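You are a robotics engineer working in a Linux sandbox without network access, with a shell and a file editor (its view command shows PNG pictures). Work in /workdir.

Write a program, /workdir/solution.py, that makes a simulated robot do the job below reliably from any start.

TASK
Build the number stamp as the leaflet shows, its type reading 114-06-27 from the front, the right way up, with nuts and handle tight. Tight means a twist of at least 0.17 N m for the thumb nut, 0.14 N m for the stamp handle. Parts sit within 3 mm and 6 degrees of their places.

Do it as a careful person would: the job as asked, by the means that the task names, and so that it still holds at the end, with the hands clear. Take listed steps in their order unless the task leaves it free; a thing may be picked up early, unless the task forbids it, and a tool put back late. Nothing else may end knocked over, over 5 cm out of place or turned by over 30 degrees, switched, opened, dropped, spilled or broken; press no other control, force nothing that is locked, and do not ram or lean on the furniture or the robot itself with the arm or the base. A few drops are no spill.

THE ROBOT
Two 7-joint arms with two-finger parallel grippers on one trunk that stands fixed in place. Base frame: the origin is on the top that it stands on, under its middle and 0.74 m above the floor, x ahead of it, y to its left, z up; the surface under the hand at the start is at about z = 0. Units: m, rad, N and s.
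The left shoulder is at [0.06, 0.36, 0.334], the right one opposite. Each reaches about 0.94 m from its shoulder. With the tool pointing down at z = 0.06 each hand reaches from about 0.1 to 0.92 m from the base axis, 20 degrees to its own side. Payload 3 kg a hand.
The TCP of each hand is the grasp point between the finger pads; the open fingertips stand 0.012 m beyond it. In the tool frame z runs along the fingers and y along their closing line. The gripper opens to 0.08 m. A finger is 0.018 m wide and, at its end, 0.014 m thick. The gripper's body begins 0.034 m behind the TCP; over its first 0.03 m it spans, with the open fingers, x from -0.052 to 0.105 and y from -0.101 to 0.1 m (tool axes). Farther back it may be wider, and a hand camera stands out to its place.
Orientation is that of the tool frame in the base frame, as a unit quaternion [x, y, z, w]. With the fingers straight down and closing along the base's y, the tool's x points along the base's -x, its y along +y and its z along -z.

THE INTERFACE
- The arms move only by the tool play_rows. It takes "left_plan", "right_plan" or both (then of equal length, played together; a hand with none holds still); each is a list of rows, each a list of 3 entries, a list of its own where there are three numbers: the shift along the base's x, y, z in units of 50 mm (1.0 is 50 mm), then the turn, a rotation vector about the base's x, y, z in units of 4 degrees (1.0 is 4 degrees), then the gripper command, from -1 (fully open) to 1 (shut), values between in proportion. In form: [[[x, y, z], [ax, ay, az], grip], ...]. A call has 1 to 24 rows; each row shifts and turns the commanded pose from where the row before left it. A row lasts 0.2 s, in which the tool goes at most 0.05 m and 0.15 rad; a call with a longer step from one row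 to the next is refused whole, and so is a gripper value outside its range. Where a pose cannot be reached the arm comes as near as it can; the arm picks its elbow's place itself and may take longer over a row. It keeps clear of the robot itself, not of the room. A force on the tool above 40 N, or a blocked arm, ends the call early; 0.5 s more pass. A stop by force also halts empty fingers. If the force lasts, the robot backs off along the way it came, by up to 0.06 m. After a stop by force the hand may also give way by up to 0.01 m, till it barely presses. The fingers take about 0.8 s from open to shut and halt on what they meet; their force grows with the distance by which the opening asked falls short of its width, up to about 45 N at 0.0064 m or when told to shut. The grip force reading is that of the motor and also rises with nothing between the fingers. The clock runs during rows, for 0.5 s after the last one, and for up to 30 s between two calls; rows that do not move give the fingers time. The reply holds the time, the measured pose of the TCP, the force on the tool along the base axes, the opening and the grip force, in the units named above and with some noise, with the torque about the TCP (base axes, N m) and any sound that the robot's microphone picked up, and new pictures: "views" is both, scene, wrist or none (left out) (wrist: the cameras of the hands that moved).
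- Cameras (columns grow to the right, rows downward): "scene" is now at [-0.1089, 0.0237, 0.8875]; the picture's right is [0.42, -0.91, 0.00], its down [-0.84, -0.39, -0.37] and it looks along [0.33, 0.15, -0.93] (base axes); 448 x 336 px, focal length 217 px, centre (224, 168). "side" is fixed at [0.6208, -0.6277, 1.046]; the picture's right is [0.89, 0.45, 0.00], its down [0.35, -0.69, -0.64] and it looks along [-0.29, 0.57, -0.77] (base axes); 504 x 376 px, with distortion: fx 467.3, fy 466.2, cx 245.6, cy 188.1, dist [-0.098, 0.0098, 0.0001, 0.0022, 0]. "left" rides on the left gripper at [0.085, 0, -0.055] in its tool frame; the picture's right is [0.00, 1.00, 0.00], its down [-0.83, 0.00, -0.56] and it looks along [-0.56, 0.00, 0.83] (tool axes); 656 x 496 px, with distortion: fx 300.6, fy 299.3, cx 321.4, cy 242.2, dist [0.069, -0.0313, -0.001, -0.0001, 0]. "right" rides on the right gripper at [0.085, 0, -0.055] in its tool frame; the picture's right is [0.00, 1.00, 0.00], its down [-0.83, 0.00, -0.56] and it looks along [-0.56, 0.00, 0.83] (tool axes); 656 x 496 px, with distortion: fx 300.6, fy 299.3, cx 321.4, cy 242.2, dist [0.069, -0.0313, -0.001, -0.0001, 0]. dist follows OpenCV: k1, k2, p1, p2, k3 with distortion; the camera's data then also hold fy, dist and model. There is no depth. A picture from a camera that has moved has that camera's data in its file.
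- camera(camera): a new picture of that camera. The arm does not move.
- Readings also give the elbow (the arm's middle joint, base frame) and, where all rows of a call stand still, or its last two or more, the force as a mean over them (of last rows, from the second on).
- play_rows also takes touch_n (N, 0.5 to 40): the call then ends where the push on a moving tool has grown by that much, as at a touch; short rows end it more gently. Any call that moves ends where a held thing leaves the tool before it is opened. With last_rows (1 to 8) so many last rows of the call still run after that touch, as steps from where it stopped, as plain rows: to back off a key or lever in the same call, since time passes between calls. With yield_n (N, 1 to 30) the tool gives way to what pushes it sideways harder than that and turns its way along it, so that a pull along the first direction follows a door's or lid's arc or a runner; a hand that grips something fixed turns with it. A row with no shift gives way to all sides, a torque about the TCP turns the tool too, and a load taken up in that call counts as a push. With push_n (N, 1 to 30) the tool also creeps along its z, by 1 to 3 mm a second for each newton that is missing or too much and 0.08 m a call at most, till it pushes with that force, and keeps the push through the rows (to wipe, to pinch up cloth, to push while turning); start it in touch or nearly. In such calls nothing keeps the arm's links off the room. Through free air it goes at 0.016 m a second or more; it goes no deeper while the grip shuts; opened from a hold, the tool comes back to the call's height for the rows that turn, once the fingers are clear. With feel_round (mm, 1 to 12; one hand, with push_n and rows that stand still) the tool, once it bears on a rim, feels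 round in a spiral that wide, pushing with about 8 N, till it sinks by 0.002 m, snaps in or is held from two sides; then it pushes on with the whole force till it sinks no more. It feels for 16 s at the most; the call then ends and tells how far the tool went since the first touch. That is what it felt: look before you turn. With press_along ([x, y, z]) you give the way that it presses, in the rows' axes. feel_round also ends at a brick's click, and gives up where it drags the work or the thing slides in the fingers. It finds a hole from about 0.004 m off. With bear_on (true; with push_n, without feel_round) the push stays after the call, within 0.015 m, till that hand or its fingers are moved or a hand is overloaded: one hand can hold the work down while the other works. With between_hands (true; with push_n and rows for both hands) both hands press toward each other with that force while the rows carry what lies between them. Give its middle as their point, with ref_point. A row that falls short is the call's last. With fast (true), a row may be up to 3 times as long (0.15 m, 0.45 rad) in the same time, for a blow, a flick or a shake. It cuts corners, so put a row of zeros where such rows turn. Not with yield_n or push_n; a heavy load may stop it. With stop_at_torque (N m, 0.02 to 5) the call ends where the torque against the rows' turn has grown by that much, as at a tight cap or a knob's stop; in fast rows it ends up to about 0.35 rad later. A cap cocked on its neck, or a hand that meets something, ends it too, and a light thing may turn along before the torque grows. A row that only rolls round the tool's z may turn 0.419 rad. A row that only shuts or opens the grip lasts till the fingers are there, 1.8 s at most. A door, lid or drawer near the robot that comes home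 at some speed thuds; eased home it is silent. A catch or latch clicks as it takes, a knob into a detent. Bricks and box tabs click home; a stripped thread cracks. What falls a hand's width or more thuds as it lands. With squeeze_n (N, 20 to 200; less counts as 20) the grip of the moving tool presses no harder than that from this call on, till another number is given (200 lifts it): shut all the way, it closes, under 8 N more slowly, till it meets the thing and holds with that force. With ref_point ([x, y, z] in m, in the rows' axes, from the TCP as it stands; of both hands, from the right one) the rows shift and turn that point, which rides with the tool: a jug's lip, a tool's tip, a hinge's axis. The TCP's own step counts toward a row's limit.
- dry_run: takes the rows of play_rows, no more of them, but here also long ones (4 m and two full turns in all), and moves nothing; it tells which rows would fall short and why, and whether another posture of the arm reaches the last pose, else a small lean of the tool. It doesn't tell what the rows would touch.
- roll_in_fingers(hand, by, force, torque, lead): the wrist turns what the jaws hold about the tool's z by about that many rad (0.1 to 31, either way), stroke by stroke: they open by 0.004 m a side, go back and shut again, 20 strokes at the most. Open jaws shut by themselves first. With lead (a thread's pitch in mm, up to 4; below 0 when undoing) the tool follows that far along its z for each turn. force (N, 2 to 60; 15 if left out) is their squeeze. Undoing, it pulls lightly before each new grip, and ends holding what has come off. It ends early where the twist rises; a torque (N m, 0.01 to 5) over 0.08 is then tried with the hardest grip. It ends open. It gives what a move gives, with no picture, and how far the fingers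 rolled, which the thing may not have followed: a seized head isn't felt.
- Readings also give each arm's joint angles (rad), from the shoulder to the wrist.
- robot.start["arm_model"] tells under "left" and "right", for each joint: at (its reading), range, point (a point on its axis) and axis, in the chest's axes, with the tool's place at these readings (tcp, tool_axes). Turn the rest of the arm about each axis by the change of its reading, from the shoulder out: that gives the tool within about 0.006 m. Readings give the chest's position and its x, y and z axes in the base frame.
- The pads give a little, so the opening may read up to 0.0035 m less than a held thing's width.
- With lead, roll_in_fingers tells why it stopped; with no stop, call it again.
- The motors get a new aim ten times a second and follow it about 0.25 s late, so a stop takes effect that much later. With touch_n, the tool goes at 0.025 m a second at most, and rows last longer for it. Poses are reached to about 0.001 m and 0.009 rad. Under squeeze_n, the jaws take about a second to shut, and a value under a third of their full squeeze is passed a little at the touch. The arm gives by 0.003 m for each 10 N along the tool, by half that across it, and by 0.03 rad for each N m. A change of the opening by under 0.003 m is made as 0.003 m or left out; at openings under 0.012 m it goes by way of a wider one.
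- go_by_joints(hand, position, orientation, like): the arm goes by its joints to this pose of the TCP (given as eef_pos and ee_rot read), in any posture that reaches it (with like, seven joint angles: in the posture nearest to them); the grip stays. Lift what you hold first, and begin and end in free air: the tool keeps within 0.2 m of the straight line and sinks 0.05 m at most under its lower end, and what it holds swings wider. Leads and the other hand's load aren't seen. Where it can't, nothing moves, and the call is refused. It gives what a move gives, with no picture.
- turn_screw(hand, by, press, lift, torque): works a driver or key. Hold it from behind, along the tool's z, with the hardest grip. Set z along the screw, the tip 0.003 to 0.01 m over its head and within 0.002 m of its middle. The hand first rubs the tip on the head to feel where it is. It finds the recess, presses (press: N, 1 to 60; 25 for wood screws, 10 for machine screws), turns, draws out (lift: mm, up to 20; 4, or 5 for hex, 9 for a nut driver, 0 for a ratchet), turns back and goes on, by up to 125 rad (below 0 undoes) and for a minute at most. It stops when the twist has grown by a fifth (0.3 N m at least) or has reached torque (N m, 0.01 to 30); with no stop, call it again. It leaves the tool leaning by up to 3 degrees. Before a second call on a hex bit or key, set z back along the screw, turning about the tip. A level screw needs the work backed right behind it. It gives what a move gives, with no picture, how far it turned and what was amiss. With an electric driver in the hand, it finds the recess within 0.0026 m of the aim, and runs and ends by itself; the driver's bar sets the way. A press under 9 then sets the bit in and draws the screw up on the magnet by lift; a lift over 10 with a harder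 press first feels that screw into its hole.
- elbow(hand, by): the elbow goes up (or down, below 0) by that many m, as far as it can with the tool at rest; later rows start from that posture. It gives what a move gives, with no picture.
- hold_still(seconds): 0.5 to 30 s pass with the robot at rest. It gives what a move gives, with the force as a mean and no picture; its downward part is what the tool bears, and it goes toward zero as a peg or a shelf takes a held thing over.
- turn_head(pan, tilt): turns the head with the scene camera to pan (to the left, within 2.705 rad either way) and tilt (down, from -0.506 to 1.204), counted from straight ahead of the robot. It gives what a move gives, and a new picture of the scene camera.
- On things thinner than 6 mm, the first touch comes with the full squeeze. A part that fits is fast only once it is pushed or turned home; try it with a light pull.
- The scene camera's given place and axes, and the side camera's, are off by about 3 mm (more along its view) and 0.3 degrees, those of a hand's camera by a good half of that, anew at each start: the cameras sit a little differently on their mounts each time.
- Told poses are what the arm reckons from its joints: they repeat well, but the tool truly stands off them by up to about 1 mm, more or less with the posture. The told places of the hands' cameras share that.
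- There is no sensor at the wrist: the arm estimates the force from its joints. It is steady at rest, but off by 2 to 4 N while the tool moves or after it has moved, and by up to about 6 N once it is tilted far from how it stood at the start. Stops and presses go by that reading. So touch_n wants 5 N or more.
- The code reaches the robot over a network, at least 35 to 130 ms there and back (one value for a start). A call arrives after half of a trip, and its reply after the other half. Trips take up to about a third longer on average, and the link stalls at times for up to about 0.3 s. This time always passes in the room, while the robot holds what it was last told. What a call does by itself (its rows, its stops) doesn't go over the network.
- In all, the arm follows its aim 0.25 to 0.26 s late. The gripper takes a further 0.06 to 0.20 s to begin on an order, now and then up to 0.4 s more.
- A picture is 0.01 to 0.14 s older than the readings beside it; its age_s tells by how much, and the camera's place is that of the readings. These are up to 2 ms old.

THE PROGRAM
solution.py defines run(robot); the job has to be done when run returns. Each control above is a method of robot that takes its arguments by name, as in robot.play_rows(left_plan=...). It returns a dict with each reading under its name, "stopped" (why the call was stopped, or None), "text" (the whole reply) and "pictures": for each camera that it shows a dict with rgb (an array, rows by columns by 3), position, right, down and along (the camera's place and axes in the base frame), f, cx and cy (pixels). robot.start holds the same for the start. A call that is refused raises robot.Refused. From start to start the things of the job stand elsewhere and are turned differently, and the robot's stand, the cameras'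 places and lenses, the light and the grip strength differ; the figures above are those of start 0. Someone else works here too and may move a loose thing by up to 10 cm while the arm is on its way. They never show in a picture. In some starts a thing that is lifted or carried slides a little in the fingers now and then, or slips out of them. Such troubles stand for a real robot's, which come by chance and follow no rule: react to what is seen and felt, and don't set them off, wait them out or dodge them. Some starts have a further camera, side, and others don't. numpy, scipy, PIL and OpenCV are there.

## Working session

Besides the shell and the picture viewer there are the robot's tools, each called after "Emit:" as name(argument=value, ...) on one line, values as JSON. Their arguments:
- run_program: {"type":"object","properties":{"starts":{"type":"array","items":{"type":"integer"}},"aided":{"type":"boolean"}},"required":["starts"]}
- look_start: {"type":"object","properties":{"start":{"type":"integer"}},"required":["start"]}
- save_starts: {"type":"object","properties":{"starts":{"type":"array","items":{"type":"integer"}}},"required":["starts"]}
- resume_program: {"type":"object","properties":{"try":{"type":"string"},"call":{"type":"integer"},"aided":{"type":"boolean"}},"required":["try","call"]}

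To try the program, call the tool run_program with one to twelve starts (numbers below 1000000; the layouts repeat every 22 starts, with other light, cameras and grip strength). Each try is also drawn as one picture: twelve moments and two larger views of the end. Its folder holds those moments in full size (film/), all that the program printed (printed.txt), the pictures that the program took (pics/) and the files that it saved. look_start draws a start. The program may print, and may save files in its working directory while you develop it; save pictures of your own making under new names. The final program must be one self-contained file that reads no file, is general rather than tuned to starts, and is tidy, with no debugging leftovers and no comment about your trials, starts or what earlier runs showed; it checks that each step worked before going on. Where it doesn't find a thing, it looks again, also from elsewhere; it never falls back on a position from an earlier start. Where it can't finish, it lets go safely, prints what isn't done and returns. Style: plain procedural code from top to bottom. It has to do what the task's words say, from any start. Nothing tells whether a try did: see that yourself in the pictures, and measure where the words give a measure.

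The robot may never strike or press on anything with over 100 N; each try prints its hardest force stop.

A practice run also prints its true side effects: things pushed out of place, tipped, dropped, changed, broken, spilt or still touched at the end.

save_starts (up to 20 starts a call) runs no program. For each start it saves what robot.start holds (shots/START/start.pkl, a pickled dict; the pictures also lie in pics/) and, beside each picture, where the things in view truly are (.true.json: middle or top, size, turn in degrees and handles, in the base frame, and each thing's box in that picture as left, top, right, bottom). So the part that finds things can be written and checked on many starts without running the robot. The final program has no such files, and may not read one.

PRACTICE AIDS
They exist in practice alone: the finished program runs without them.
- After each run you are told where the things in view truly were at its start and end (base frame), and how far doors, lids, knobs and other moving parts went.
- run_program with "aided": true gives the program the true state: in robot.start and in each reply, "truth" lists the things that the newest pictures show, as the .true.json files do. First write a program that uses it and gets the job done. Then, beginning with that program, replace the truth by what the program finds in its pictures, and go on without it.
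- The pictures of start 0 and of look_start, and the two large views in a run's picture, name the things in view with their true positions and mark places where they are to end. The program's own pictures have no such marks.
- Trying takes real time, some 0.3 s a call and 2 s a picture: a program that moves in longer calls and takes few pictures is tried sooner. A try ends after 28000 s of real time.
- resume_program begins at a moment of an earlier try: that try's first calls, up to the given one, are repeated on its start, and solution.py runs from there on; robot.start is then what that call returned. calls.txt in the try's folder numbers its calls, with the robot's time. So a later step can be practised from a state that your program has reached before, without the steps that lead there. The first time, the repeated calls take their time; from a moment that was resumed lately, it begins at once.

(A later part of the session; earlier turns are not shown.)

```bash
cd /workdir/dev && ls -la && cat p1_base.py p2_motion.py
```

```text
total 260
drwxr-xr-x 2 agent agent  4096 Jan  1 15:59 .
drwxr-xr-x 7 agent agent  4096 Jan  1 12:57 ..
-rw-r--r-- 1 agent agent  2165 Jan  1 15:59 dbg.py
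-rw-r--r-- 1 agent agent  1310 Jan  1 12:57 e1.py
-rw-r--r-- 1 agent agent  1582 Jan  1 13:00 e2.py
-rw-r--r-- 1 agent agent  2572 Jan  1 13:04 e3.py
-rw-r--r-- 1 agent agent  3038 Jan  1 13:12 e4.py
-rw-r--r-- 1 agent agent  3208 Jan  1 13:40 e5.py
-rw-r--r-- 1 agent agent  1992 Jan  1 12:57 explib.py
-rw-r--r-- 1 agent agent  2506 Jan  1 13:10 fitcol.py
-rw-r--r-- 1 agent agent  1655 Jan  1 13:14 geo.py
-rw-r--r-- 1 agent agent   803 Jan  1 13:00 kin0.py
-rw-r--r-- 1 agent agent  2449 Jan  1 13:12 kin1.py
-rw-r--r-- 1 agent agent  2304 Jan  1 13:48 lib.py
-rw-r--r-- 1 agent agent   233 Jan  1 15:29 mk.sh
-rw-r--r-- 1 agent agent   599 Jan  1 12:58 mont.py
-rw-r--r-- 1 agent agent  8614 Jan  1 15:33 p1_base.py
-rw-r--r-- 1 agent agent  9145 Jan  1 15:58 p2_motion.py
-rw-r--r-- 1 agent agent  7981 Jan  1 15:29 p3_vision.py
-rw-r--r-- 1 agent agent  7845 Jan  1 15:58 p4_parts.py
-rw-r--r-- 1 agent agent 10170 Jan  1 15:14 p5_find.py
-rw-r--r-- 1 agent agent  3879 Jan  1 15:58 p6_plan.py
-rw-r--r-- 1 agent agent  1846 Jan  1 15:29 p7_do.py
-rw-r--r-- 1 agent agent   679 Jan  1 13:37 show.py
-rw-r--r-- 1 agent agent   578 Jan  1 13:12 t1.py
-rw-r--r-- 1 agent agent  3364 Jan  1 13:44 t10.py
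-rw-r--r-- 1 agent agent   697 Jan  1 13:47 t11.py
-rw-r--r-- 1 agent agent   817 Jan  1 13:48 t12.py
-rw-r--r-- 1 agent agent   111 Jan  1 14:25 t13.py
-rw-r--r-- 1 agent agent   724 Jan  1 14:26 t14.py
-rw-r--r-- 1 agent agent  1607 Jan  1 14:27 t15.py
-rw-r--r-- 1 agent agent   371 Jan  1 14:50 t16.py
-rw-r--r-- 1 agent agent  1449 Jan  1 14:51 t17.py
-rw-r--r-- 1 agent agent   773 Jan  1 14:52 t18.py
-rw-r--r-- 1 agent agent  1052 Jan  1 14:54 t19.py
-rw-r--r-- 1 agent agent  1101 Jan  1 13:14 t2.py
-rw-r--r-- 1 agent agent  1232 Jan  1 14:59 t20.py
-rw-r--r-- 1 agent agent   746 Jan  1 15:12 t21.py
-rw-r--r-- 1 agent agent   416 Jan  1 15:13 t22.py
-rw-r--r-- 1 agent agent  1678 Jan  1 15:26 t23.py
-rw-r--r-- 1 agent agent  1226 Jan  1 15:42 t24.py
-rw-r--r-- 1 agent agent   639 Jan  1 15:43 t25.py
-rw-r--r-- 1 agent agent   530 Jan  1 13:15 t3.py
-rw-r--r-- 1 agent agent   653 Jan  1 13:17 t4.py
-rw-r--r-- 1 agent agent   932 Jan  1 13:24 t5.py
-rw-r--r-- 1 agent agent   926 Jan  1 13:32 t6.py
-rw-r--r-- 1 agent agent   842 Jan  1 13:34 t7.py
-rw-r--r-- 1 agent agent   907 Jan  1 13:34 t8.py
-rw-r--r-- 1 agent agent   567 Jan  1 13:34 t9.py
-rw-r--r-- 1 agent agent   384 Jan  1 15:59 tr.sh
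-rw-r--r-- 1 agent agent  8023 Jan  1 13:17 vis0.py
-rw-r--r-- 1 agent agent   720 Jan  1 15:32 vw.py
-rw-r--r-- 1 agent agent  2516 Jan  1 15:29 x1.py
-rw-r--r-- 1 agent agent  1669 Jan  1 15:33 x2.py
-rw-r--r-- 1 agent agent   935 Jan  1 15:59 x3.py
-rw-r--r-- 1 agent agent  2228 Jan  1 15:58 xlib.py
"""Builds the number stamp: frame into the jig, nine type, cover, two thumb nuts, handle.

Lengths are in mm and angles in rad. A pose is a 4 x 4 matrix; a box is the matrix that maps the
cube from -1 to 1 onto it. A part's x runs along its length and its -y points to its front.
"""
import itertools

import cv2
import numpy as np
from numpy.linalg import inv, norm
from scipy.interpolate import CubicSpline
from scipy.sparse.csgraph import dijkstra
from scipy.spatial.transform import Rotation

state = {}


# ---------------------------------------------------------------- geometry

def spin(axis, angles):
    c, s = np.cos(angles), np.sin(angles)
    i, j = (axis + 1) % 3, (axis + 2) % 3
    M = np.zeros(np.shape(angles) + (4, 4)) + np.eye(4)
    M[..., i, i] = M[..., j, j] = c
    M[..., j, i], M[..., i, j] = s, -s
    return M


def place(x=0.0, y=0.0, z=0.0, yaw=0.0):
    T = spin(2, yaw)
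    T[:3, 3] = x, y, z
    return T


def nudge(step):
    """The pose made of a shift and a rotation vector."""
    T = place(*step[:3])
    T[:3, :3] = Rotation.from_rotvec(step[3:]).as_matrix()
    return T


def difference(start, goal):
    """The shift and the rotation vector, in base axes, that lead from one pose to another."""
    turn = Rotation.from_matrix(goal[:3, :3] @ start[:3, :3].T).as_rotvec()
    return goal[:3, 3] - start[:3, 3], turn


def carry(T, points):
    return np.asarray(points, float) @ T[:3, :3].T + T[:3, 3]


def yaw_of(T):
    return np.arctan2(T[1, 0], T[0, 0])


def raised(T, height):
    return place(z=height) @ T


def boxes(*spans):
    """Boxes from spans given as x0, x1, y0, y1, z0, z1."""
    ends = np.array(spans, float).reshape(-1, 3, 2)
    M = np.zeros((len(ends), 4, 4)) + np.eye(4)
    M[:, :3, 3] = ends.mean(2)
    M[:, [0, 1, 2], [0, 1, 2]] = np.abs(np.diff(ends)[..., 0]) / 2
    return M


def corners(solids):
    cube = np.array(list(itertools.product((-1, 1), (-1, 1), (-1, 1), (1,))), float)
    return (cube @ np.swapaxes(solids, -1, -2))[..., :3]


def lowest(solids):
    return (solids[..., 2, 3] - np.abs(solids[..., 2, :3]).sum(-1)).min(-1)


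def point_gap(points, solids):
    """Each point's distance from the nearest box."""
    gap = np.full(points.shape[:-1], np.inf)
    for solid in solids:
        half = norm(solid[:3, :3], axis=0)
        outside = np.maximum(np.abs((points - solid[:3, 3]) @ (solid[:3, :3] / half)) - half, 0)
        gap = np.minimum(gap, norm(outside, axis=-1))
    return gap


def box_gap(moving, solids, enough=30.0):
    """For each set of moving boxes, its least separation from the fixed boxes, up to enough."""
    flat = moving.reshape(-1, 4, 4)
    gap = np.full(len(flat), enough)
    reach = norm(flat[:, :3, :3], axis=(1, 2))
    for solid in solids:
        near = point_gap(flat[:, :3, 3], [solid]) < reach + enough
        A = np.swapaxes(flat[near, :3, :3], 1, 2)
        B = np.broadcast_to(solid[:3, :3].T, A.shape)
        axes = np.concatenate([A, B, np.cross(A[:, :, None], B[:, None] + 1e-6).reshape(-1, 9, 3)], 1)
        axes = axes / (norm(axes, axis=2, keepdims=True) + 1e-12)
        apart = np.abs(axes @ (flat[near, :3, 3] - solid[:3, 3])[..., None])[..., 0]
        apart -= np.abs(axes @ np.swapaxes(np.concatenate([A, B], 1), 1, 2)).sum(2)
        gap[near] = np.minimum(gap[near], apart.max(1))
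    return gap.reshape(moving.shape[:-2]).min(-1)


# ---------------------------------------------------------------- the arms

OTHER = {"left": "right", "right": "left"}
MIRROR = {"left": -1.0, "right": 1.0}
JOINT_MIN = np.array([-2.862, -1.728, -2.862, 0.105, -2.862, -0.576, -3.648])
JOINT_MAX = np.array([2.862, 1.728, 2.862, 3.037, 2.862, 3.124, 2.077])
PARKED = np.array([0.0, -0.9, 0.0, 1.9, 0.0, 1.7, -0.3])
UPPER_ARM, ELBOW, FOREARM, WRIST, TOOL = 316.0, 82.5, 384.0, 88.0, 207.0
FINGERTIP = 12.0
DOWN = spin(1, np.pi)
BALLS = np.array([  # link, x, y, z, radius
    (0, 0, -75, 0, 56), (0, 0, -25, -40, 60), (0, 0, 0, -110, 60), (0, 0, 0, -170, 60),
    (1, 0, 30, 0, 56), (1, 0, 80, 0, 56), (1, 0, 20, 60, 60), (1, 0, 0, 120, 60), (1, 0, 0, 170, 60),
    (2, 0, 0, -80, 60), (2, 80, 45, 0, 62), (3, 0, -45, 0, 62), (3, -80, 0, 80, 60),
    (4, 0, 0, -220, 60), (4, 0, 50, -180, 45), (4, 0, 80, -130, 35), (4, 0, 90, -80, 35),
    (4, 0, 30, 0, 55), (4, 0, 82, 0, 50), (5, 0, -9, 0, 50), (5, -85, 0, -35, 47), (5, -85, 0, 5, 47),
    (6, 0, 0, -137, 47), (6, 0, 0, -75, 45), (6, 0, 65, -105, 36), (6, 0, -65, -105, 36),
    (6, 0, 75, -60, 30), (6, 0, -75, -60, 30), (6, 82, 0, -60, 30), (6, 0, 38, -10, 22), (6, 0, -38, -10, 22)])
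LINK, RADIUS = BALLS[:, 0], BALLS[:, 4]
MAST = np.array([(0, 0, 35, 55), (0, 0, 95, 45), (-60, 0, 110, 35), (25, 0, 110, 32)]
                + [(20 - 0.21 * z, 0, z, 24) for z in range(150, 900, 40)])


def shoulder(hand):
    return np.array([60.0, -360.0 * MIRROR[hand], 334.0])


def link_poses(hand, Q):
    """The poses of the seven links for each row of joint angles; the last one is the tool's."""
    Q = np.atleast_2d(Q)
    steps = [shoulder(hand), (0, 0, 0), (0, 0, UPPER_ARM), (ELBOW, 0, 0), (-ELBOW, 0, FOREARM), (0, 0, 0),
             (-WRIST, 0, TOOL)]
    T, chain = np.eye(4), []
    for k, step in enumerate(steps):
        T = T @ place(*step) @ (spin(1, Q[:, k]) if k % 2 else spin(2, MIRROR[hand] * Q[:, k]))
        chain.append(T)
    return np.stack(chain, 1)


def postures(hand, T):
    """All joint angles that put the tool at a pose, sampled over the last joint's range."""
    s = MIRROR[hand]
    q7 = np.linspace(JOINT_MIN[6], JOINT_MAX[6], 160)
    wrist = T @ spin(2, -s * q7) @ place(WRIST, 0, -TOOL)
    reach = np.einsum("nji,nj->ni", wrist[:, :3, :3], wrist[:, :3, 3] - shoulder(hand))
    upper, fore = np.hypot(UPPER_ARM, ELBOW), np.hypot(FOREARM, ELBOW)
    with np.errstate(invalid="ignore"):
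        q4 = np.arccos(((reach ** 2).sum(1) - upper ** 2 - fore ** 2) / (2 * upper * fore))
        q4 += np.arctan2(ELBOW, UPPER_ARM) + np.arctan2(ELBOW, FOREARM)
        seen = spin(1, -q4)[:, :3, :3] @ [ELBOW, 0, UPPER_ARM] + [-ELBOW, 0, FOREARM]
        spread = np.arccos(seen[:, 2] / np.hypot(reach[:, 0], reach[:, 2]))
    found = []
    for bend, flip in itertools.product((1, -1), (1, -1)):
        q6 = (bend * spread - np.arctan2(reach[:, 0], reach[:, 2]) + 1.5) % (2 * np.pi) - 1.5
        w = np.einsum("nij,nj->ni", spin(1, q6)[:, :3, :3], reach) * np.sign(seen[:, :1])
        q5 = np.arctan2(-w[:, 1], w[:, 0])
        R = wrist @ spin(1, -q6) @ spin(2, -q5) @ spin(1, -q4)
        q1 = np.arctan2(flip * R[:, 1, 2], flip * R[:, 0, 2])
        q2 = flip * np.arccos(np.clip(R[:, 2, 2], -1, 1))
        q3 = np.arctan2(flip * R[:, 2, 1], -flip * R[:, 2, 0])
        found.append(np.stack([s * q1, q2, s * q3, q4, s * q5, q6, q7], 1))
    Q = np.concatenate(found)
    return Q[np.all((Q > JOINT_MIN + 0.02) & (Q < JOINT_MAX - 0.02), axis=1)]


def ball_centres(links):
    own = links[:, LINK]
    return np.einsum("nkij,kj->nki", own[..., :3, :3], BALLS[:, 1:4]) + own[..., :3, 3]


def foot_balls(hand):
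    x, y, _ = shoulder(hand)
    return np.array([(x, y, 50, 80), (x - 90, y, 50, 75)])


def arm_balls(hand, q):
    return np.vstack([np.c_[ball_centres(link_poses(hand, q))[0], RADIUS], foot_balls(hand)])


def ball_gap(centres, radii, others):
    gaps = norm(centres[:, :, None] - others[..., None, :, :3], axis=3) - radii[:, None] - others[..., None, :, 3]
    return gaps.min((1, 2))


def arm_room(hand, Q, solids, other_q=PARKED):
    """By how much each posture exceeds the distances to keep from the robot, the bench and the boxes."""
    centres = ball_centres(link_poses(hand, Q))
    outer, inner, arm = LINK >= 4, LINK <= 1, (LINK >= 2) & (BALLS[:, 3] < -100) | (LINK >= 2) & (LINK <= 5)
    own = np.concatenate([centres[:, inner], np.broadcast_to(RADIUS[inner, None], (len(centres), inner.sum(), 1))], 2)
    return np.min([
        ball_gap(centres[:, ~inner], RADIUS[~inner], arm_balls(OTHER[hand], other_q)) - 62,
        ball_gap(centres[:, ~inner], RADIUS[~inner], MAST) - 20,
        ball_gap(centres[:, outer], RADIUS[outer], own) - 28,
        ball_gap(centres[:, outer], RADIUS[outer], foot_balls(hand)) - 15,
        (np.minimum(point_gap(centres[:, arm], solids), centres[:, arm, 2]) - RADIUS[arm]).min(1) - 15], axis=0)


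def finger_boxes(opening):
    return boxes(*[(-width, width, s * opening / 2, s * (opening / 2 + thickness), z0, z1) for s in (1, -1)
                   for width, thickness, z0, z1 in ((9, 15, -7, FINGERTIP), (10.5, 22, -17, -7), (12, 28, -34, -17))])


BODY = boxes((-32, 32, -102, 102, -130, -34), (-52, 106, -30, 30, -90, -34))


# ---------------------------------------------------------------- moving

LOOSE_TOP = 50.0  # whatever lies on the bench is lower than this
ROOM = boxes((670, 900, -1200, 1200, -100, 1200), (-300, 900, 800, 1200, 0, 290), (-300, 900, -1200, -800, 0, 290))
UNSEEN_LEAFLET = boxes((360, 720, -700, 700, 0, 272))


def call(name, **arguments):
    state["reading"] = getattr(state["robot"], name)(**arguments)
    return state["reading"]


def tool_pose(hand):
    T = place(*1000 * np.array(state["reading"][hand + "_eef_pos"]))
    T[:3, :3] = Rotation.from_quat(state["reading"][hand + "_ee_rot"]).as_matrix()
    return T


def joints(hand):
    return np.array(state["reading"][hand + "_joint angles"], float)


def opening(hand):
    return 1000 * state["reading"][hand + "_opening"]


def rows_to(hand, goal, pace):
    shift, turn = difference(tool_pose(hand), goal)
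    count = int(max(1, np.ceil(norm(shift) / pace), np.ceil(norm(turn) / 0.12)))
    return [[list(shift / count / 50), list(np.degrees(turn) / count / 4), state["grip"][hand]]] * count


def glide(hand, goal, pace=20.0, **options):
    """Moves the tool straight to a pose, by pace mm a row. Tells whether nothing stopped it."""
    rows = rows_to(hand, goal, pace)
    for first in range(0, len(rows), 24):
        if call("play_rows", **{hand + "_plan": rows[first:first + 24]}, **options)["stopped"]:
            return False
    return True


def in_reach(hand, goal):
    return "fall short" not in state["robot"].dry_run(**{hand + "_plan": rows_to(hand, goal, 15.0)[:24]})["text"]


def stand(hand, count, **options):
    return call("play_rows", **{hand + "_plan": [[[0, 0, 0], [0, 0, 0], state["grip"][hand]]] * count}, **options)


def set_jaws(hand, width, **options):
    state["grip"][hand] = float(np.clip(1 - width / 40, -1, 1))
    stand(hand, 2, **options)


def obstacles(*left_out):
    solids = [ROOM] if "leaflet" in state["places"] else [ROOM, UNSEEN_LEAFLET]
    solids += [T @ shape(name)["solids"] for name, T in state["places"].items() if name not in left_out]
    return np.concatenate(solids)


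def tool_solids(hand):
    solids = [BODY, finger_boxes(opening(hand))]
    if state["held"].get(hand):
        name, in_hand = state["held"][hand]
        solids.append(in_hand @ shape(name)["solids"])
    return np.concatenate(solids)


def roomy_postures(hand, T, solids):
    """The postures at a pose that keep their distances, and what each costs."""
    Q = postures(hand, T)
    elbow = link_poses(hand, Q)[:, 3]
    cramped = np.maximum(0.45 - np.minimum(Q - JOINT_MIN, JOINT_MAX - Q), 0)
    cost = (np.abs(elbow[:, 2, 1]) + 5 * (cramped ** 2).sum(1) + 0.1 * np.abs(Q[:, 2])
            + 0.5 * np.maximum(np.abs(Q[:, 4]) - 1.6, 0) + (650 - elbow[:, 2, 3]) / 400)
    order = np.argsort(cost)[:90:2]
    Q, cost = Q[order], cost[order]
    room = arm_room(hand, Q, solids) if len(Q) else cost
    return Q[room > -8], (cost + 0.03 * np.maximum(20 - room, 0) + 0.2 * np.maximum(-room, 0))[room > -8]


def best_posture(hand, poses, solids, near=None):
    """The cost and the joint angles at the first pose from which the arm can also go on to the others."""
    Q, cost = roomy_postures(hand, poses[0], solids)
    for T in poses[1:] if len(Q) else []:
        further, further_cost = roomy_postures(hand, T, solids)
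        apart = np.abs(Q[:, None] - further).max(2)
        cost = cost + np.where(apart < 0.7, further_cost + apart, np.inf).min(1, initial=np.inf)
    if not np.isfinite(cost).any():
        return np.inf, None
    cost = cost / len(poses) + (0 if near is None else 0.12 * norm(Q - near, axis=1))
    return cost.min(), Q[cost.argmin()]


def clearances(hand, Q, solids):
    """For each posture, the spare room over the bench, beside the boxes, from the robot, and of the arm."""
    tools, carried = link_poses(hand, Q)[:, 6], tool_solids(hand)
    moving = tools[:, None] @ carried
    robot = np.vstack([MAST, arm_balls(OTHER[hand], joints(OTHER[hand])), arm_balls(hand, PARKED)[[2, 3, -2, -1]]])
    robot_seen = np.einsum("nij,kj->nki", inv(tools)[:, :3], np.c_[robot[:, :3], np.ones(len(robot))])
    return np.array([lowest(moving) - LOOSE_TOP - 8, box_gap(moving, solids) - 15,
                     (point_gap(robot_seen, carried) - robot[:, 3]).min(1) - 15,
                     arm_room(hand, Q, solids, joints(OTHER[hand]))])


def leg_is_free(hand, q0, q1, solids):
    """Whether the straight way through joint space keeps as clear of everything as its ends do."""
    Q = np.linspace(q0, q1, 4 + int(np.abs(q1 - q0).max() / 0.04))
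    points = link_poses(hand, Q)[:, 6, :3, 3]
    if norm(points - np.linspace(points[0], points[-1], len(Q)), axis=1).max() > 170:
        return False
    if points[:, 2].min() < min(points[0, 2], points[-1, 2]) - 35:
        return False
    return all(room.min() >= min(0, room[0] - 3, room[-1] - 3) for room in clearances(hand, Q, solids))


def waypoints(hand, start, goal, solids):
    """Postures through which a route might lead: above its ends, in the open and scattered between."""
    found = [[swing, -0.3, 0, 2.25, 0, 1.19, start[6] + share * (goal[6] - start[6])]
             for swing, share in itertools.product((-0.5, 0.2, 0.8), (0, 0.5, 1))]
    for q in (start, goal):
        T = link_poses(hand, q)[0, 6]
        for shift in ((0, 0, 40), (0, 0, 100), (0, 0, 180), (60, 0, 60), (80, 0, 150), (-60, 0, 150)):
            Q = postures(hand, place(*shift) @ T)
            found += list(Q[np.argsort(norm(Q - q, axis=1))[:1]])
    chance = np.random.default_rng(0)
    scattered = start + chance.uniform(0, 1, (400, 1)) * (goal - start) + chance.normal(0, 0.3, (400, 7))
    scattered = np.clip(scattered, JOINT_MIN + 0.1, JOINT_MAX - 0.1)
    Q = np.vstack([found, scattered[link_poses(hand, scattered)[:, 6, 2, 3] > 130]])
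    return Q[clearances(hand, Q, solids).min(0) > -4][:70]


def free_route(hand, goal, barred):
    """The shortest chain of free legs to a posture, leaving out the legs that are barred, or None."""
    start, solids = joints(hand), obstacles()
    if not barred and leg_is_free(hand, start, goal, solids):
        return [goal]
    nodes = np.vstack([start, goal, waypoints(hand, start, goal, solids)])
    heights = link_poses(hand, nodes)[:, 6, 2, 3] / 1000
    lengths = np.abs(nodes[:, None] - nodes).max(2) + 0.5 + heights + heights[:, None]
    for a, b in barred:
        lengths[np.ix_(norm(nodes - a, axis=1) < 0.15, norm(nodes - b, axis=1) < 0.15)] = np.inf
    free = set()
    for _ in range(400):
        before, route = dijkstra(lengths, indices=0, return_predecessors=True)[1], [1]
        if before[1] < 0:
            break
        while route[0]:
            route.insert(0, before[route[0]])
        for leg in zip(route, route[1:]):
            if leg not in free and not leg_is_free(hand, *nodes[list(leg)], solids):
                lengths[leg] = np.inf
                break
            free.add(leg)
        else:
            return nodes[route[1:]]
    return None


def swing(hand, q, halvings=2):
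    """Goes one leg by the joints, in halves if the robot refuses it whole. Tells whether it was let through."""
    T = link_poses(hand, q)[0, 6]
    try:
        call("go_by_joints", hand=hand, position=list(T[:3, 3] / 1000), like=list(q),
             orientation=list(Rotation.from_matrix(T[:3, :3]).as_quat()))
        return True
    except state["robot"].Refused as why:
        trace("refused", hand, halvings, joints(hand).round(2), q.round(2), tool_pose(hand)[:3, 3].round(), T[:3, 3].round(), str(why)[-50:])
    return (halvings > 0 and swing(hand, (joints(hand) + q) / 2, halvings - 1) and not state["reading"]["stopped"]
            and swing(hand, q, halvings - 1))


def travel(hand, goal):
    """Takes the arm to these joint angles round all that is known. Tells whether it got there."""
    if goal is not PARKED and state["parked"][OTHER[hand]] is False:
        park(OTHER[hand])
    state["parked"][hand] = False
    barred = []
    for _ in range(3):
        route = free_route(hand, goal, barred)
        if route is None:
            trace("no route", hand, joints(hand).round(2), goal.round(2))
            return False
        for q in route:
            if not swing(hand, q):
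                barred.append((joints(hand), q))
                break
            if state["reading"]["stopped"]:
                return False
        else:
            return True
    return False


def go_to(hand, T):
    cost, q = best_posture(hand, [T], obstacles(), near=joints(hand))
    return cost < np.inf and travel(hand, q)


def rise(hand, height=LOOSE_TOP + 14):
    """Lifts the tool straight up till it and what it holds are above this height and clear of all else."""
    T = tool_pose(hand)
    lifts = np.arange(0.0, 130, 5)
    moving = np.array([raised(T, lift) for lift in lifts])[:, None] @ tool_solids(hand)
    clear = (lowest(moving) >= height) & (box_gap(moving, obstacles()) >= 12)
    if not clear[0]:
        glide(hand, raised(T, lifts[clear.argmax()] if clear.any() else 80), 15.0)


def park(hand):
    rise(hand)
    state["parked"][hand] = travel(hand, PARKED)
```

```bash
cd /workdir/dev && cat p3_vision.py p4_parts.py
```

```text
# ---------------------------------------------------------------- pictures

CAMERA = np.array([[0, -0.8264, -0.5631, 85], [1, 0, 0, 0], [0, -0.5631, 0.8264, -55], [0, 0, 0, 1]])


def make_view(hand, picture, tool, gap, arms):
    """A picture with its camera's pose and a mask of the pixels that the robot itself leaves free."""
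    axes = np.array([picture["right"], picture["down"], picture["along"]]).T
    tool = tool.copy()
    tool[:3, :3] = Rotation.from_matrix(axes @ CAMERA[:3, :3].T).as_matrix()
    view = {"hand": hand, "tool": tool, "gap": gap, "eye": tool @ state["mount"][hand] @ CAMERA,
            "image": cv2.GaussianBlur(np.asarray(picture["rgb"], np.float32), (0, 0), 0.6),
            "focal": np.array([picture["f"], picture.get("fy", picture["f"])]),
            "centre": np.array([picture["cx"], picture["cy"]]), "dist": picture.get("dist", np.zeros(5)),
            "held": {name: tool @ in_hand for name, in_hand in filter(None, [state["held"].get(hand)])}}
    free = np.zeros(view["image"].shape[:2], np.uint8)
    free[4:-4, 4:-4] = 1
    outlines = []
    for s in (1, -1):
        pad = corners(boxes((-8, 9, s * (gap / 2 + 0.3), s * (gap / 2 + 14.5), -7, 9)))[0]
        neck = corners(boxes((-10, 10, s * (gap / 2 + 8), s * (gap / 2 + 16), -6.5, -5)))[0]
        root = corners(boxes((-13, 13, s * (gap / 2 + 8), s * (gap / 2 + 28), -45, -25)))[0]
        outlines += [carry(tool, pad), carry(tool, np.vstack([neck, root]))]
    round_about = np.array([d for d in itertools.product((-1, 0, 1), repeat=3) if any(d)], float)
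    round_about /= norm(round_about, axis=1, keepdims=True)
    own = arm_balls(hand, arms[hand])[np.r_[LINK <= 3, True, True]]
    for *centre, radius in np.vstack([MAST, own, arm_balls(OTHER[hand], arms[OTHER[hand]])]):
        if carry(inv(view["eye"]), centre)[2] > radius + 20:
            outlines.append(centre + radius * round_about)
    for outline in outlines:
        cv2.fillConvexPoly(free, cv2.convexHull(np.round(project(view, outline)).astype(np.int32)), 0)
    view["free"] = cv2.erode(free, np.ones((3, 3), np.uint8))
    return view


def look(hand):
    picture = state["robot"].camera(camera=hand)["pictures"][hand]
    return make_view(hand, picture, tool_pose(hand), opening(hand), {h: joints(h) for h in OTHER})


def project(view, points):
    seen = carry(inv(view["eye"]), points)
    x, y = np.moveaxis(seen[..., :2] / np.maximum(seen[..., 2:], 1), -1, 0)
    k1, k2, p1, p2 = view["dist"][:4]
    r = np.minimum(x * x + y * y, 2.4)
    bend = 1 + k1 * r + k2 * r * r
    u, v = x * bend + p2 * (r + 2 * x * x) + 2 * p1 * x * y, y * bend + p1 * (r + 2 * y * y) + 2 * p2 * x * y
    pixels = np.stack([u, v], -1) * view["focal"] + view["centre"]
    return np.where(seen[..., 2:] > 15, np.clip(pixels, -9000, 9000), -9000)


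def sample(image, pixels, way=cv2.INTER_LINEAR):
    grid = pixels.reshape(len(pixels), -1, 2).astype(np.float32)
    return cv2.remap(image, grid[..., 0], grid[..., 1], way).reshape(pixels.shape[:-1] + image.shape[2:])


def is_free(view, pixels):
    return sample(view["free"], pixels, cv2.INTER_NEAREST) > 0


def covered(points, eye, solids):
    """Whether a box stands between each point and the eye."""
    hidden = np.zeros(len(points), bool)
    for solid in solids:
        half = norm(solid[:3, :3], axis=0)
        axes = solid[:3, :3] / half
        start, way = (points - solid[:3, 3]) @ axes, (eye - points) @ axes + 1e-9
        near, far = (0.2 - half - start) / way, (half - 0.2 - start) / way
        hidden |= np.maximum(np.minimum(near, far).max(1), 0) < np.minimum(np.maximum(near, far).min(1), 1)
    return hidden


def line(start, end, spacing=3.0):
    """Points along an edge, each with the edge's direction."""
    start, way = np.array(start, float), np.subtract(end, start)
    count = max(2, int(norm(way) / spacing))
    return np.c_[start + np.outer((np.arange(count) + 1) / (count + 1), way), np.tile(way / norm(way), (count, 1))]


def rectangle(x0, x1, y0, y1, z, spacing=3.0):
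    ends = [(x0, y0, z), (x1, y0, z), (x1, y1, z), (x0, y1, z)]
    return np.vstack([line(ends[k - 1], ends[k], spacing) for k in range(4)])


def ring(x, z, radius, count):
    a = np.arange(count) * 2 * np.pi / count
    return np.c_[x + radius * np.cos(a), radius * np.sin(a), z + 0 * a, -np.sin(a), np.cos(a), 0 * a]


def edge_profiles(view, T, edges, reach):
    """For each edge point: its pixel, its normal, the colour steps across it and how it moves with the pose."""
    def pixels_at(pose, shift=0.0):
        return project(view, carry(pose, edges[:, :3] + shift * edges[:, 3:]))
    pixels = pixels_at(T)
    along = pixels_at(T, 0.1) - pixels
    along /= norm(along, axis=1, keepdims=True) + 1e-9
    normal = along[:, ::-1] * [-1, 1]
    across = np.arange(-reach - 1, reach + 1.01, 0.5)
    grid = (pixels[:, None, None] + across[:, None, None] * normal[:, None, None]
            + np.array([-1.5, 0, 1.5])[:, None] * along[:, None, None])
    colours = 16 * np.sqrt(np.maximum(sample(view["image"], grid, cv2.INTER_CUBIC).mean(2), 0) + 10)
    steps = norm(colours[:, 2:] - colours[:, :-2], axis=2)
    steps *= is_free(view, grid[:, 1:-1, 1])
    motion = np.stack([((pixels_at(T @ nudge(1e-3 * unit)) - pixels) * normal).sum(1) * 1e3 for unit in np.eye(6)], 1)
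    return steps, motion


def gather(views, T, edges_of, reach):
    found = [edge_profiles(view, T, edges, reach) for view in views for edges in [edges_of(view, T)] if len(edges)]
    return [np.concatenate(part) for part in zip(*found)] if found else (np.zeros((0, int(4 * reach) + 3)), np.zeros((0, 6)))


def search(views, T, edges_of, play):
    """The pose within the play (rows of steps in the part's axes) whose edges meet most colour steps."""
    _, motion = gather(views, T, edges_of, 1)
    if len(motion) < 8:
        return T
    widths = np.percentile(np.abs(motion @ play.T), 90, axis=0)
    reach = int(min(widths.sum() + 3, 70))
    steps, motion = gather(views, T, edges_of, reach)
    steps = steps / (steps + 6)
    steps = cv2.GaussianBlur(steps, (0, 1), 1.2) - cv2.GaussianBlur(steps, (0, 1), 6)
    pick = np.linspace(0, len(steps) - 1, min(len(steps), 500)).astype(int)
    grain = max(1.5, (np.prod(2 * widths + 1) / 12000) ** (1 / len(play)))
    shares = np.array(list(itertools.product(*[np.linspace(-1, 1, 2 * int(np.ceil(w / grain)) + 1) for w in widths])))
    index = np.clip(np.rint(2 * (shares @ play @ motion[pick].T + reach) + 1), 0, steps.shape[1] - 1).astype(int)
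    score = steps[pick, index].sum(1) * (1 - 0.08 * (shares ** 2).mean(1))
    return T @ nudge(shares[score.argmax()] @ play)


def refine(views, T, edges_of, play):
    """Draws the edges onto the nearest colour steps. Gives the pose and the share of edge points that found one."""
    moved, met = np.zeros(len(play)), 0.0
    for reach in (4, 3, 2, 2):
        steps, motion = gather(views, T, edges_of, reach)
        if len(steps) < 8:
            return T, 0.0
        across = np.arange(-reach, reach + 0.01, 0.5)
        peaks = np.where((steps[:, 1:-1] >= steps[:, :-2]) & (steps[:, 1:-1] > steps[:, 2:]), steps[:, 1:-1], 0)
        best = (peaks * np.exp(-(across / reach) ** 2)).argmax(1)
        before, top, after = (steps[np.arange(len(steps)), best + k] for k in range(3))
        offset = across[best] + 0.25 * (before - after) / np.minimum(before - 2 * top + after, -1e-6)
        strength = np.where(peaks.max(1) > 2.5, np.minimum(top / 10, 1), 0)
        offset = np.clip(offset, -reach, reach)
        J, step = motion @ play.T, np.zeros(len(play))
        for _ in range(8):
            weight = strength / (1 + ((offset - J @ step) / (0.3 * reach)) ** 2)
            step = np.linalg.solve(J.T @ (weight[:, None] * J) + 2 * np.eye(len(play)), J.T @ (weight * offset) - 2 * moved)
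        T, moved = T @ nudge(step @ play), moved + step
        met = np.mean(np.minimum(2 * strength, 1) * (np.abs(offset - J @ step) < 0.9))
    return T, met


# ---------------------------------------------------------------- the parts

STUD, PITCH = 100.0, 18.0
FINGER_EDGES = [((9.1, 1.5, 8.75), (9.3, 8.0, 8.7)), ((8.66, 9.35, 7.0), (8.72, 9.33, -7.5)),
                ((-7.45, 1.5, -6.45), (-7.68, 7.0, -6.48)), ((7.86, 7.94, -6.22), (-6.14, 7.92, -6.23)),
                ((8.61, 14.38, 6.5), (8.68, 14.42, -5.5)), ((-9.4, 9.87, -9.6), (-10.11, 15.45, -19.28)),
                ((8.98, 17.26, -8.75), (9.73, 21.93, -16.93))]
BULB = [(8.6, 16), (11.9, 20), (14.3, 24.5), (14.75, 29), (14.4, 33), (12.5, 35.5), (10.6, 36)]


def turned(x, profile, count):
    """Rings (x, radius, z, normal) of the round surface that a smooth profile of (radius, z) sweeps."""
    curve = CubicSpline(np.arange(len(profile)), profile)
    along = np.linspace(0, len(profile) - 1, count)
    return np.c_[np.full(count, x), curve(along), curve(along, 1)[:, ::-1] * [1, -1]]


def silhouette(rings, eye):
    """The points, with directions, where the sight from an eye grazes a round surface."""
    x, radius, z, outward, upward = rings.T
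    bearing, far = np.arctan2(eye[1], eye[0] - x), np.hypot(eye[1], eye[0] - x)
    cosine = (radius - upward * (eye[2] - z) / np.maximum(outward, 1e-6)) / np.maximum(far, 1e-6)
    found = []
    for s in (1, -1):
        a = bearing + s * np.arccos(np.clip(cosine, -1, 1))
        points = np.c_[x + radius * np.cos(a), radius * np.sin(a), z]
        ways = np.cross(eye - points, np.c_[outward * np.cos(a), outward * np.sin(a), upward])
        found.append(np.c_[points, ways / norm(ways, axis=1, keepdims=True)][np.abs(cosine) < 1])
    return np.vstack(found)


def outline(spans, edges, skin=(), screens=None):
    """A part's boxes, its sharp edges, its round surfaces and the boxes that hide what lies behind them."""
    return {"solids": boxes(*spans), "edges": np.vstack(edges), "skin": np.vstack([np.zeros((0, 5)), *skin]),
            "screens": boxes(*(spans if screens is None else screens))}


def jig_shape():
    spans = [(-129.5, 129.5, -34, 34, 0, 13.8), (-118.5, 118.5, 16.9, 20.2, 0, 23.7), (-152, 152, -11.5, 11.5, 0, 4)]
    edges = [rectangle(-129.3, 129.3, -33.9, 33.9, 13.8, 4), rectangle(-129.5, 129.5, -34, 34, 0, 6)]
    for s in (1, -1):
        spans += [(s * 10.6, s * 118.5, -20.2, -16.9, 0, 23.7), (s * 115, s * 118.5, -20.2, 20.2, 0, 23.7),
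                  (s * 88, s * 115, -16.9, 16.9, 0, 16.8), (s * 137, s * 147, -5, 5, 0, 7)]
        edges += [line((s * 88.1, -16.9, 16.8), (s * 88.1, 16.9, 16.8)), line((s * 152, -11.5, 3), (s * 152, 11.5, 3))]
        edges += [line((s * 130, y, 3), (s * 152, y, 3)) for y in (-11.5, 11.5)]
        for x, y in ((118.5, 20.2), (115, 16.9)):
            edges += [line((0, y, 23.6), (s * x, y, 23.6), 4), line((s * 10.6, -y, 23.6), (s * x, -y, 23.6), 4),
                      line((s * x, -y, 23.6), (s * x, y, 23.6), 2)]
    return outline(spans, edges)


def frame_shape():
    spans = [(-114, 114, -16, 16, 0, 14.8), (-9, 9, -30, -16, 0, 6)]
    edges = [rectangle(-114, 114, -16, 16, 14.7), rectangle(-114, 114, -16, 16, 0, 5), rectangle(-9, 9, -30, -15, 5.8, 2)]
    edges += [rectangle(k * PITCH - 7.5, k * PITCH + 7.5, -10.5, 10.5, 14.7) for k in range(-4, 5)]
    skin, screens = [], list(spans)
    for x in (-STUD, STUD):
        spans += [(x - 7.3, x + 7.3, -7.3, 7.3, 0, 33.2), (x - 3, x + 3, -3, 3, 0, 46)]
        screens += [(x - 5.3, x + 5.3, -5.3, 5.3, 0, 33.2), (x - 2.2, x + 2.2, -2.2, 2.2, 0, 45)]
        edges += [ring(x, 33.2, 7.2, 16), ring(x, 46, 2.1, 8)]
        skin += [turned(x, [(7.3, 17), (7.3, 32)], 7), turned(x, [(3, 35), (3, 44)], 6)]
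    return outline(spans, edges, skin, screens)


def type_shape():
    edges = [rectangle(-6.1, 6.1, -8.75, 8.75, 36, 1.2), rectangle(-7, 7, -10, 10, 3, 2.5)]
    edges += [line((x, y, 4), (x, y, 35), 2.5) for x in (-6.9, 6.9) for y in (-9.9, 9.9)]
    return outline([(-7, 7, -10, 10, 0, 36)], edges)


def cover_shape():
    edges = [rectangle(-114, 114, -15, 15, 5.5), rectangle(-114, 114, -15, 15, 0.5, 6), ring(0, 8.4, 6.4, 32),
             ring(-STUD, 5.5, 3.5, 16), ring(STUD, 5.5, 3.5, 16)]
    return outline([(-114, 114, -15, 15, 0, 5.5), (-6.5, 6.5, -6.5, 6.5, 0, 8.4), (-3, 3, -3, 3, 0, 15)], edges,
                   screens=[(-114, 114, -15, 15, 0.5, 5.5)])


def leaflet_shape():
    board = place(y=-96.5) @ spin(0, -0.47) @ boxes((-210, 210, 0, 5, 0, 297))
    part = outline([(-210, 210, -96, 97, 0, 3), (-210, 210, -20, 97, 0, 150)], [line((-210, -96.5, 2), (210, -96.5, 2), 6)]
                   + [line((x, -96.5, 2), (x, 38, 265), 6) for x in (-210, 210)])
    return {**part, "solids": np.concatenate([part["solids"], board]), "screens": board}


SHAPES = {
    "jig": jig_shape(), "frame": frame_shape(), "type": type_shape(), "cover": cover_shape(), "leaflet": leaflet_shape(),
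    "rack": outline([(-90, 90, -80, 80, 0, 16)], [rectangle(-90, 90, -80, 80, 16, 5), rectangle(-90, 90, -80, 80, 0, 8)]),
    "rest": outline([(-66, -54, -23, 23, 0, 12), (54, 66, -23, 23, 0, 12), (-54, 54, -5, 5, 0, 4)],
                    [rectangle(-66, -54, -23, 23, 12), rectangle(54, 66, -23, 23, 12), rectangle(-54, 54, -5, 5, 4)]),
    "nut": outline([(-11.5, 11.5, -11.5, 11.5, 0, 15)], [ring(0, 15, 11.1, 48), ring(0, 15, 3.3, 32)], screens=[(-8, 8, -8, 8, 0, 15)]),
    "handle": outline([(-9, 9, -9, 9, 0, 18), (-15, 15, -15, 15, 18, 36)], [ring(0, 0, 9, 32)], [turned(0, BULB, 60), turned(0, [(9, 1), (9, 9)], 6)],
                      [(-6.4, 6.4, -6.4, 6.4, 0, 10), (-7, 7, -7, 7, 19, 34), (-9.5, 9.5, -9.5, 9.5, 25, 33)]),
}


def kind(name):
    return name.split()[0]


def shape(name):
    return SHAPES[kind(name)]


def edges_in_sight(name):
    """Gives the function that lists which of a part's edges a view shows when the part has a pose."""
    part = shape(name)

    def edges_of(view, T):
        eye = carry(inv(T), view["eye"][:3, 3])
        edges = np.vstack([part["edges"], silhouette(part["skin"], eye)])
        edges = edges[is_free(view, project(view, carry(T, edges[:, :3]))) & ~covered(edges[:, :3], eye, part["screens"])]
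        others = [P @ shape(other)["screens"] for other, P in {**state["places"], **view["held"]}.items()
                  if other != name and other != "cover" and norm(P[:3, 3] - T[:3, 3]) < 330]
        return edges[~covered(carry(T, edges[:, :3]), view["eye"][:3, 3], np.concatenate([boxes()] + others))]
    return edges_of


def play_about(T, pivot, sizes):
    """Steps of these sizes along and about a pivot pose's axes, written in the axes of the part at T."""
    local = inv(T) @ pivot
    shifts = np.c_[local[:3, :3].T, np.zeros((3, 3))]
    turns = np.c_[np.cross(local[:3, 3], local[:3, :3].T), local[:3, :3].T]
    return (np.vstack([shifts, turns]) * np.array(sizes)[:, None])[np.nonzero(sizes)]


def fit(name, views, T, wide, fine, pivot=None):
    """Fits a part to views: a search over the wide play, then a refinement within the fine one."""
    edges_of = edges_in_sight(name)
    if pivot is None:
        pivot = place(*T[:3, 3], yaw_of(T))
    if any(wide):
        T = search(views, T, edges_of, play_about(T, pivot, wide))
    return refine(views, T, edges_of, play_about(T, pivot, fine))


def finger_edges(view, _):
    half = [0, view["gap"] / 2, 0]
    return np.vstack([line(np.add(a, half) * [1, s, 1], np.add(b, half) * [1, s, 1], 1.2)
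                      for s in (1, -1) for a, b in FINGER_EDGES])


def camera_mount(views):
    """How the camera sits on its mount, found from where its own fingers show, and how well they fit."""
    bare = [{**view, "eye": CAMERA, "free": np.ones_like(view["free"])} for view in views]
    T = search(bare, np.eye(4), finger_edges, np.diag([4.5, 4.5, 5.5, 0, 0, 0])[:3])
    T, met = refine(bare, T, finger_edges, np.diag([2, 2, 2, 0.003, 0.003, 0.003]))
    return inv(T), met
```

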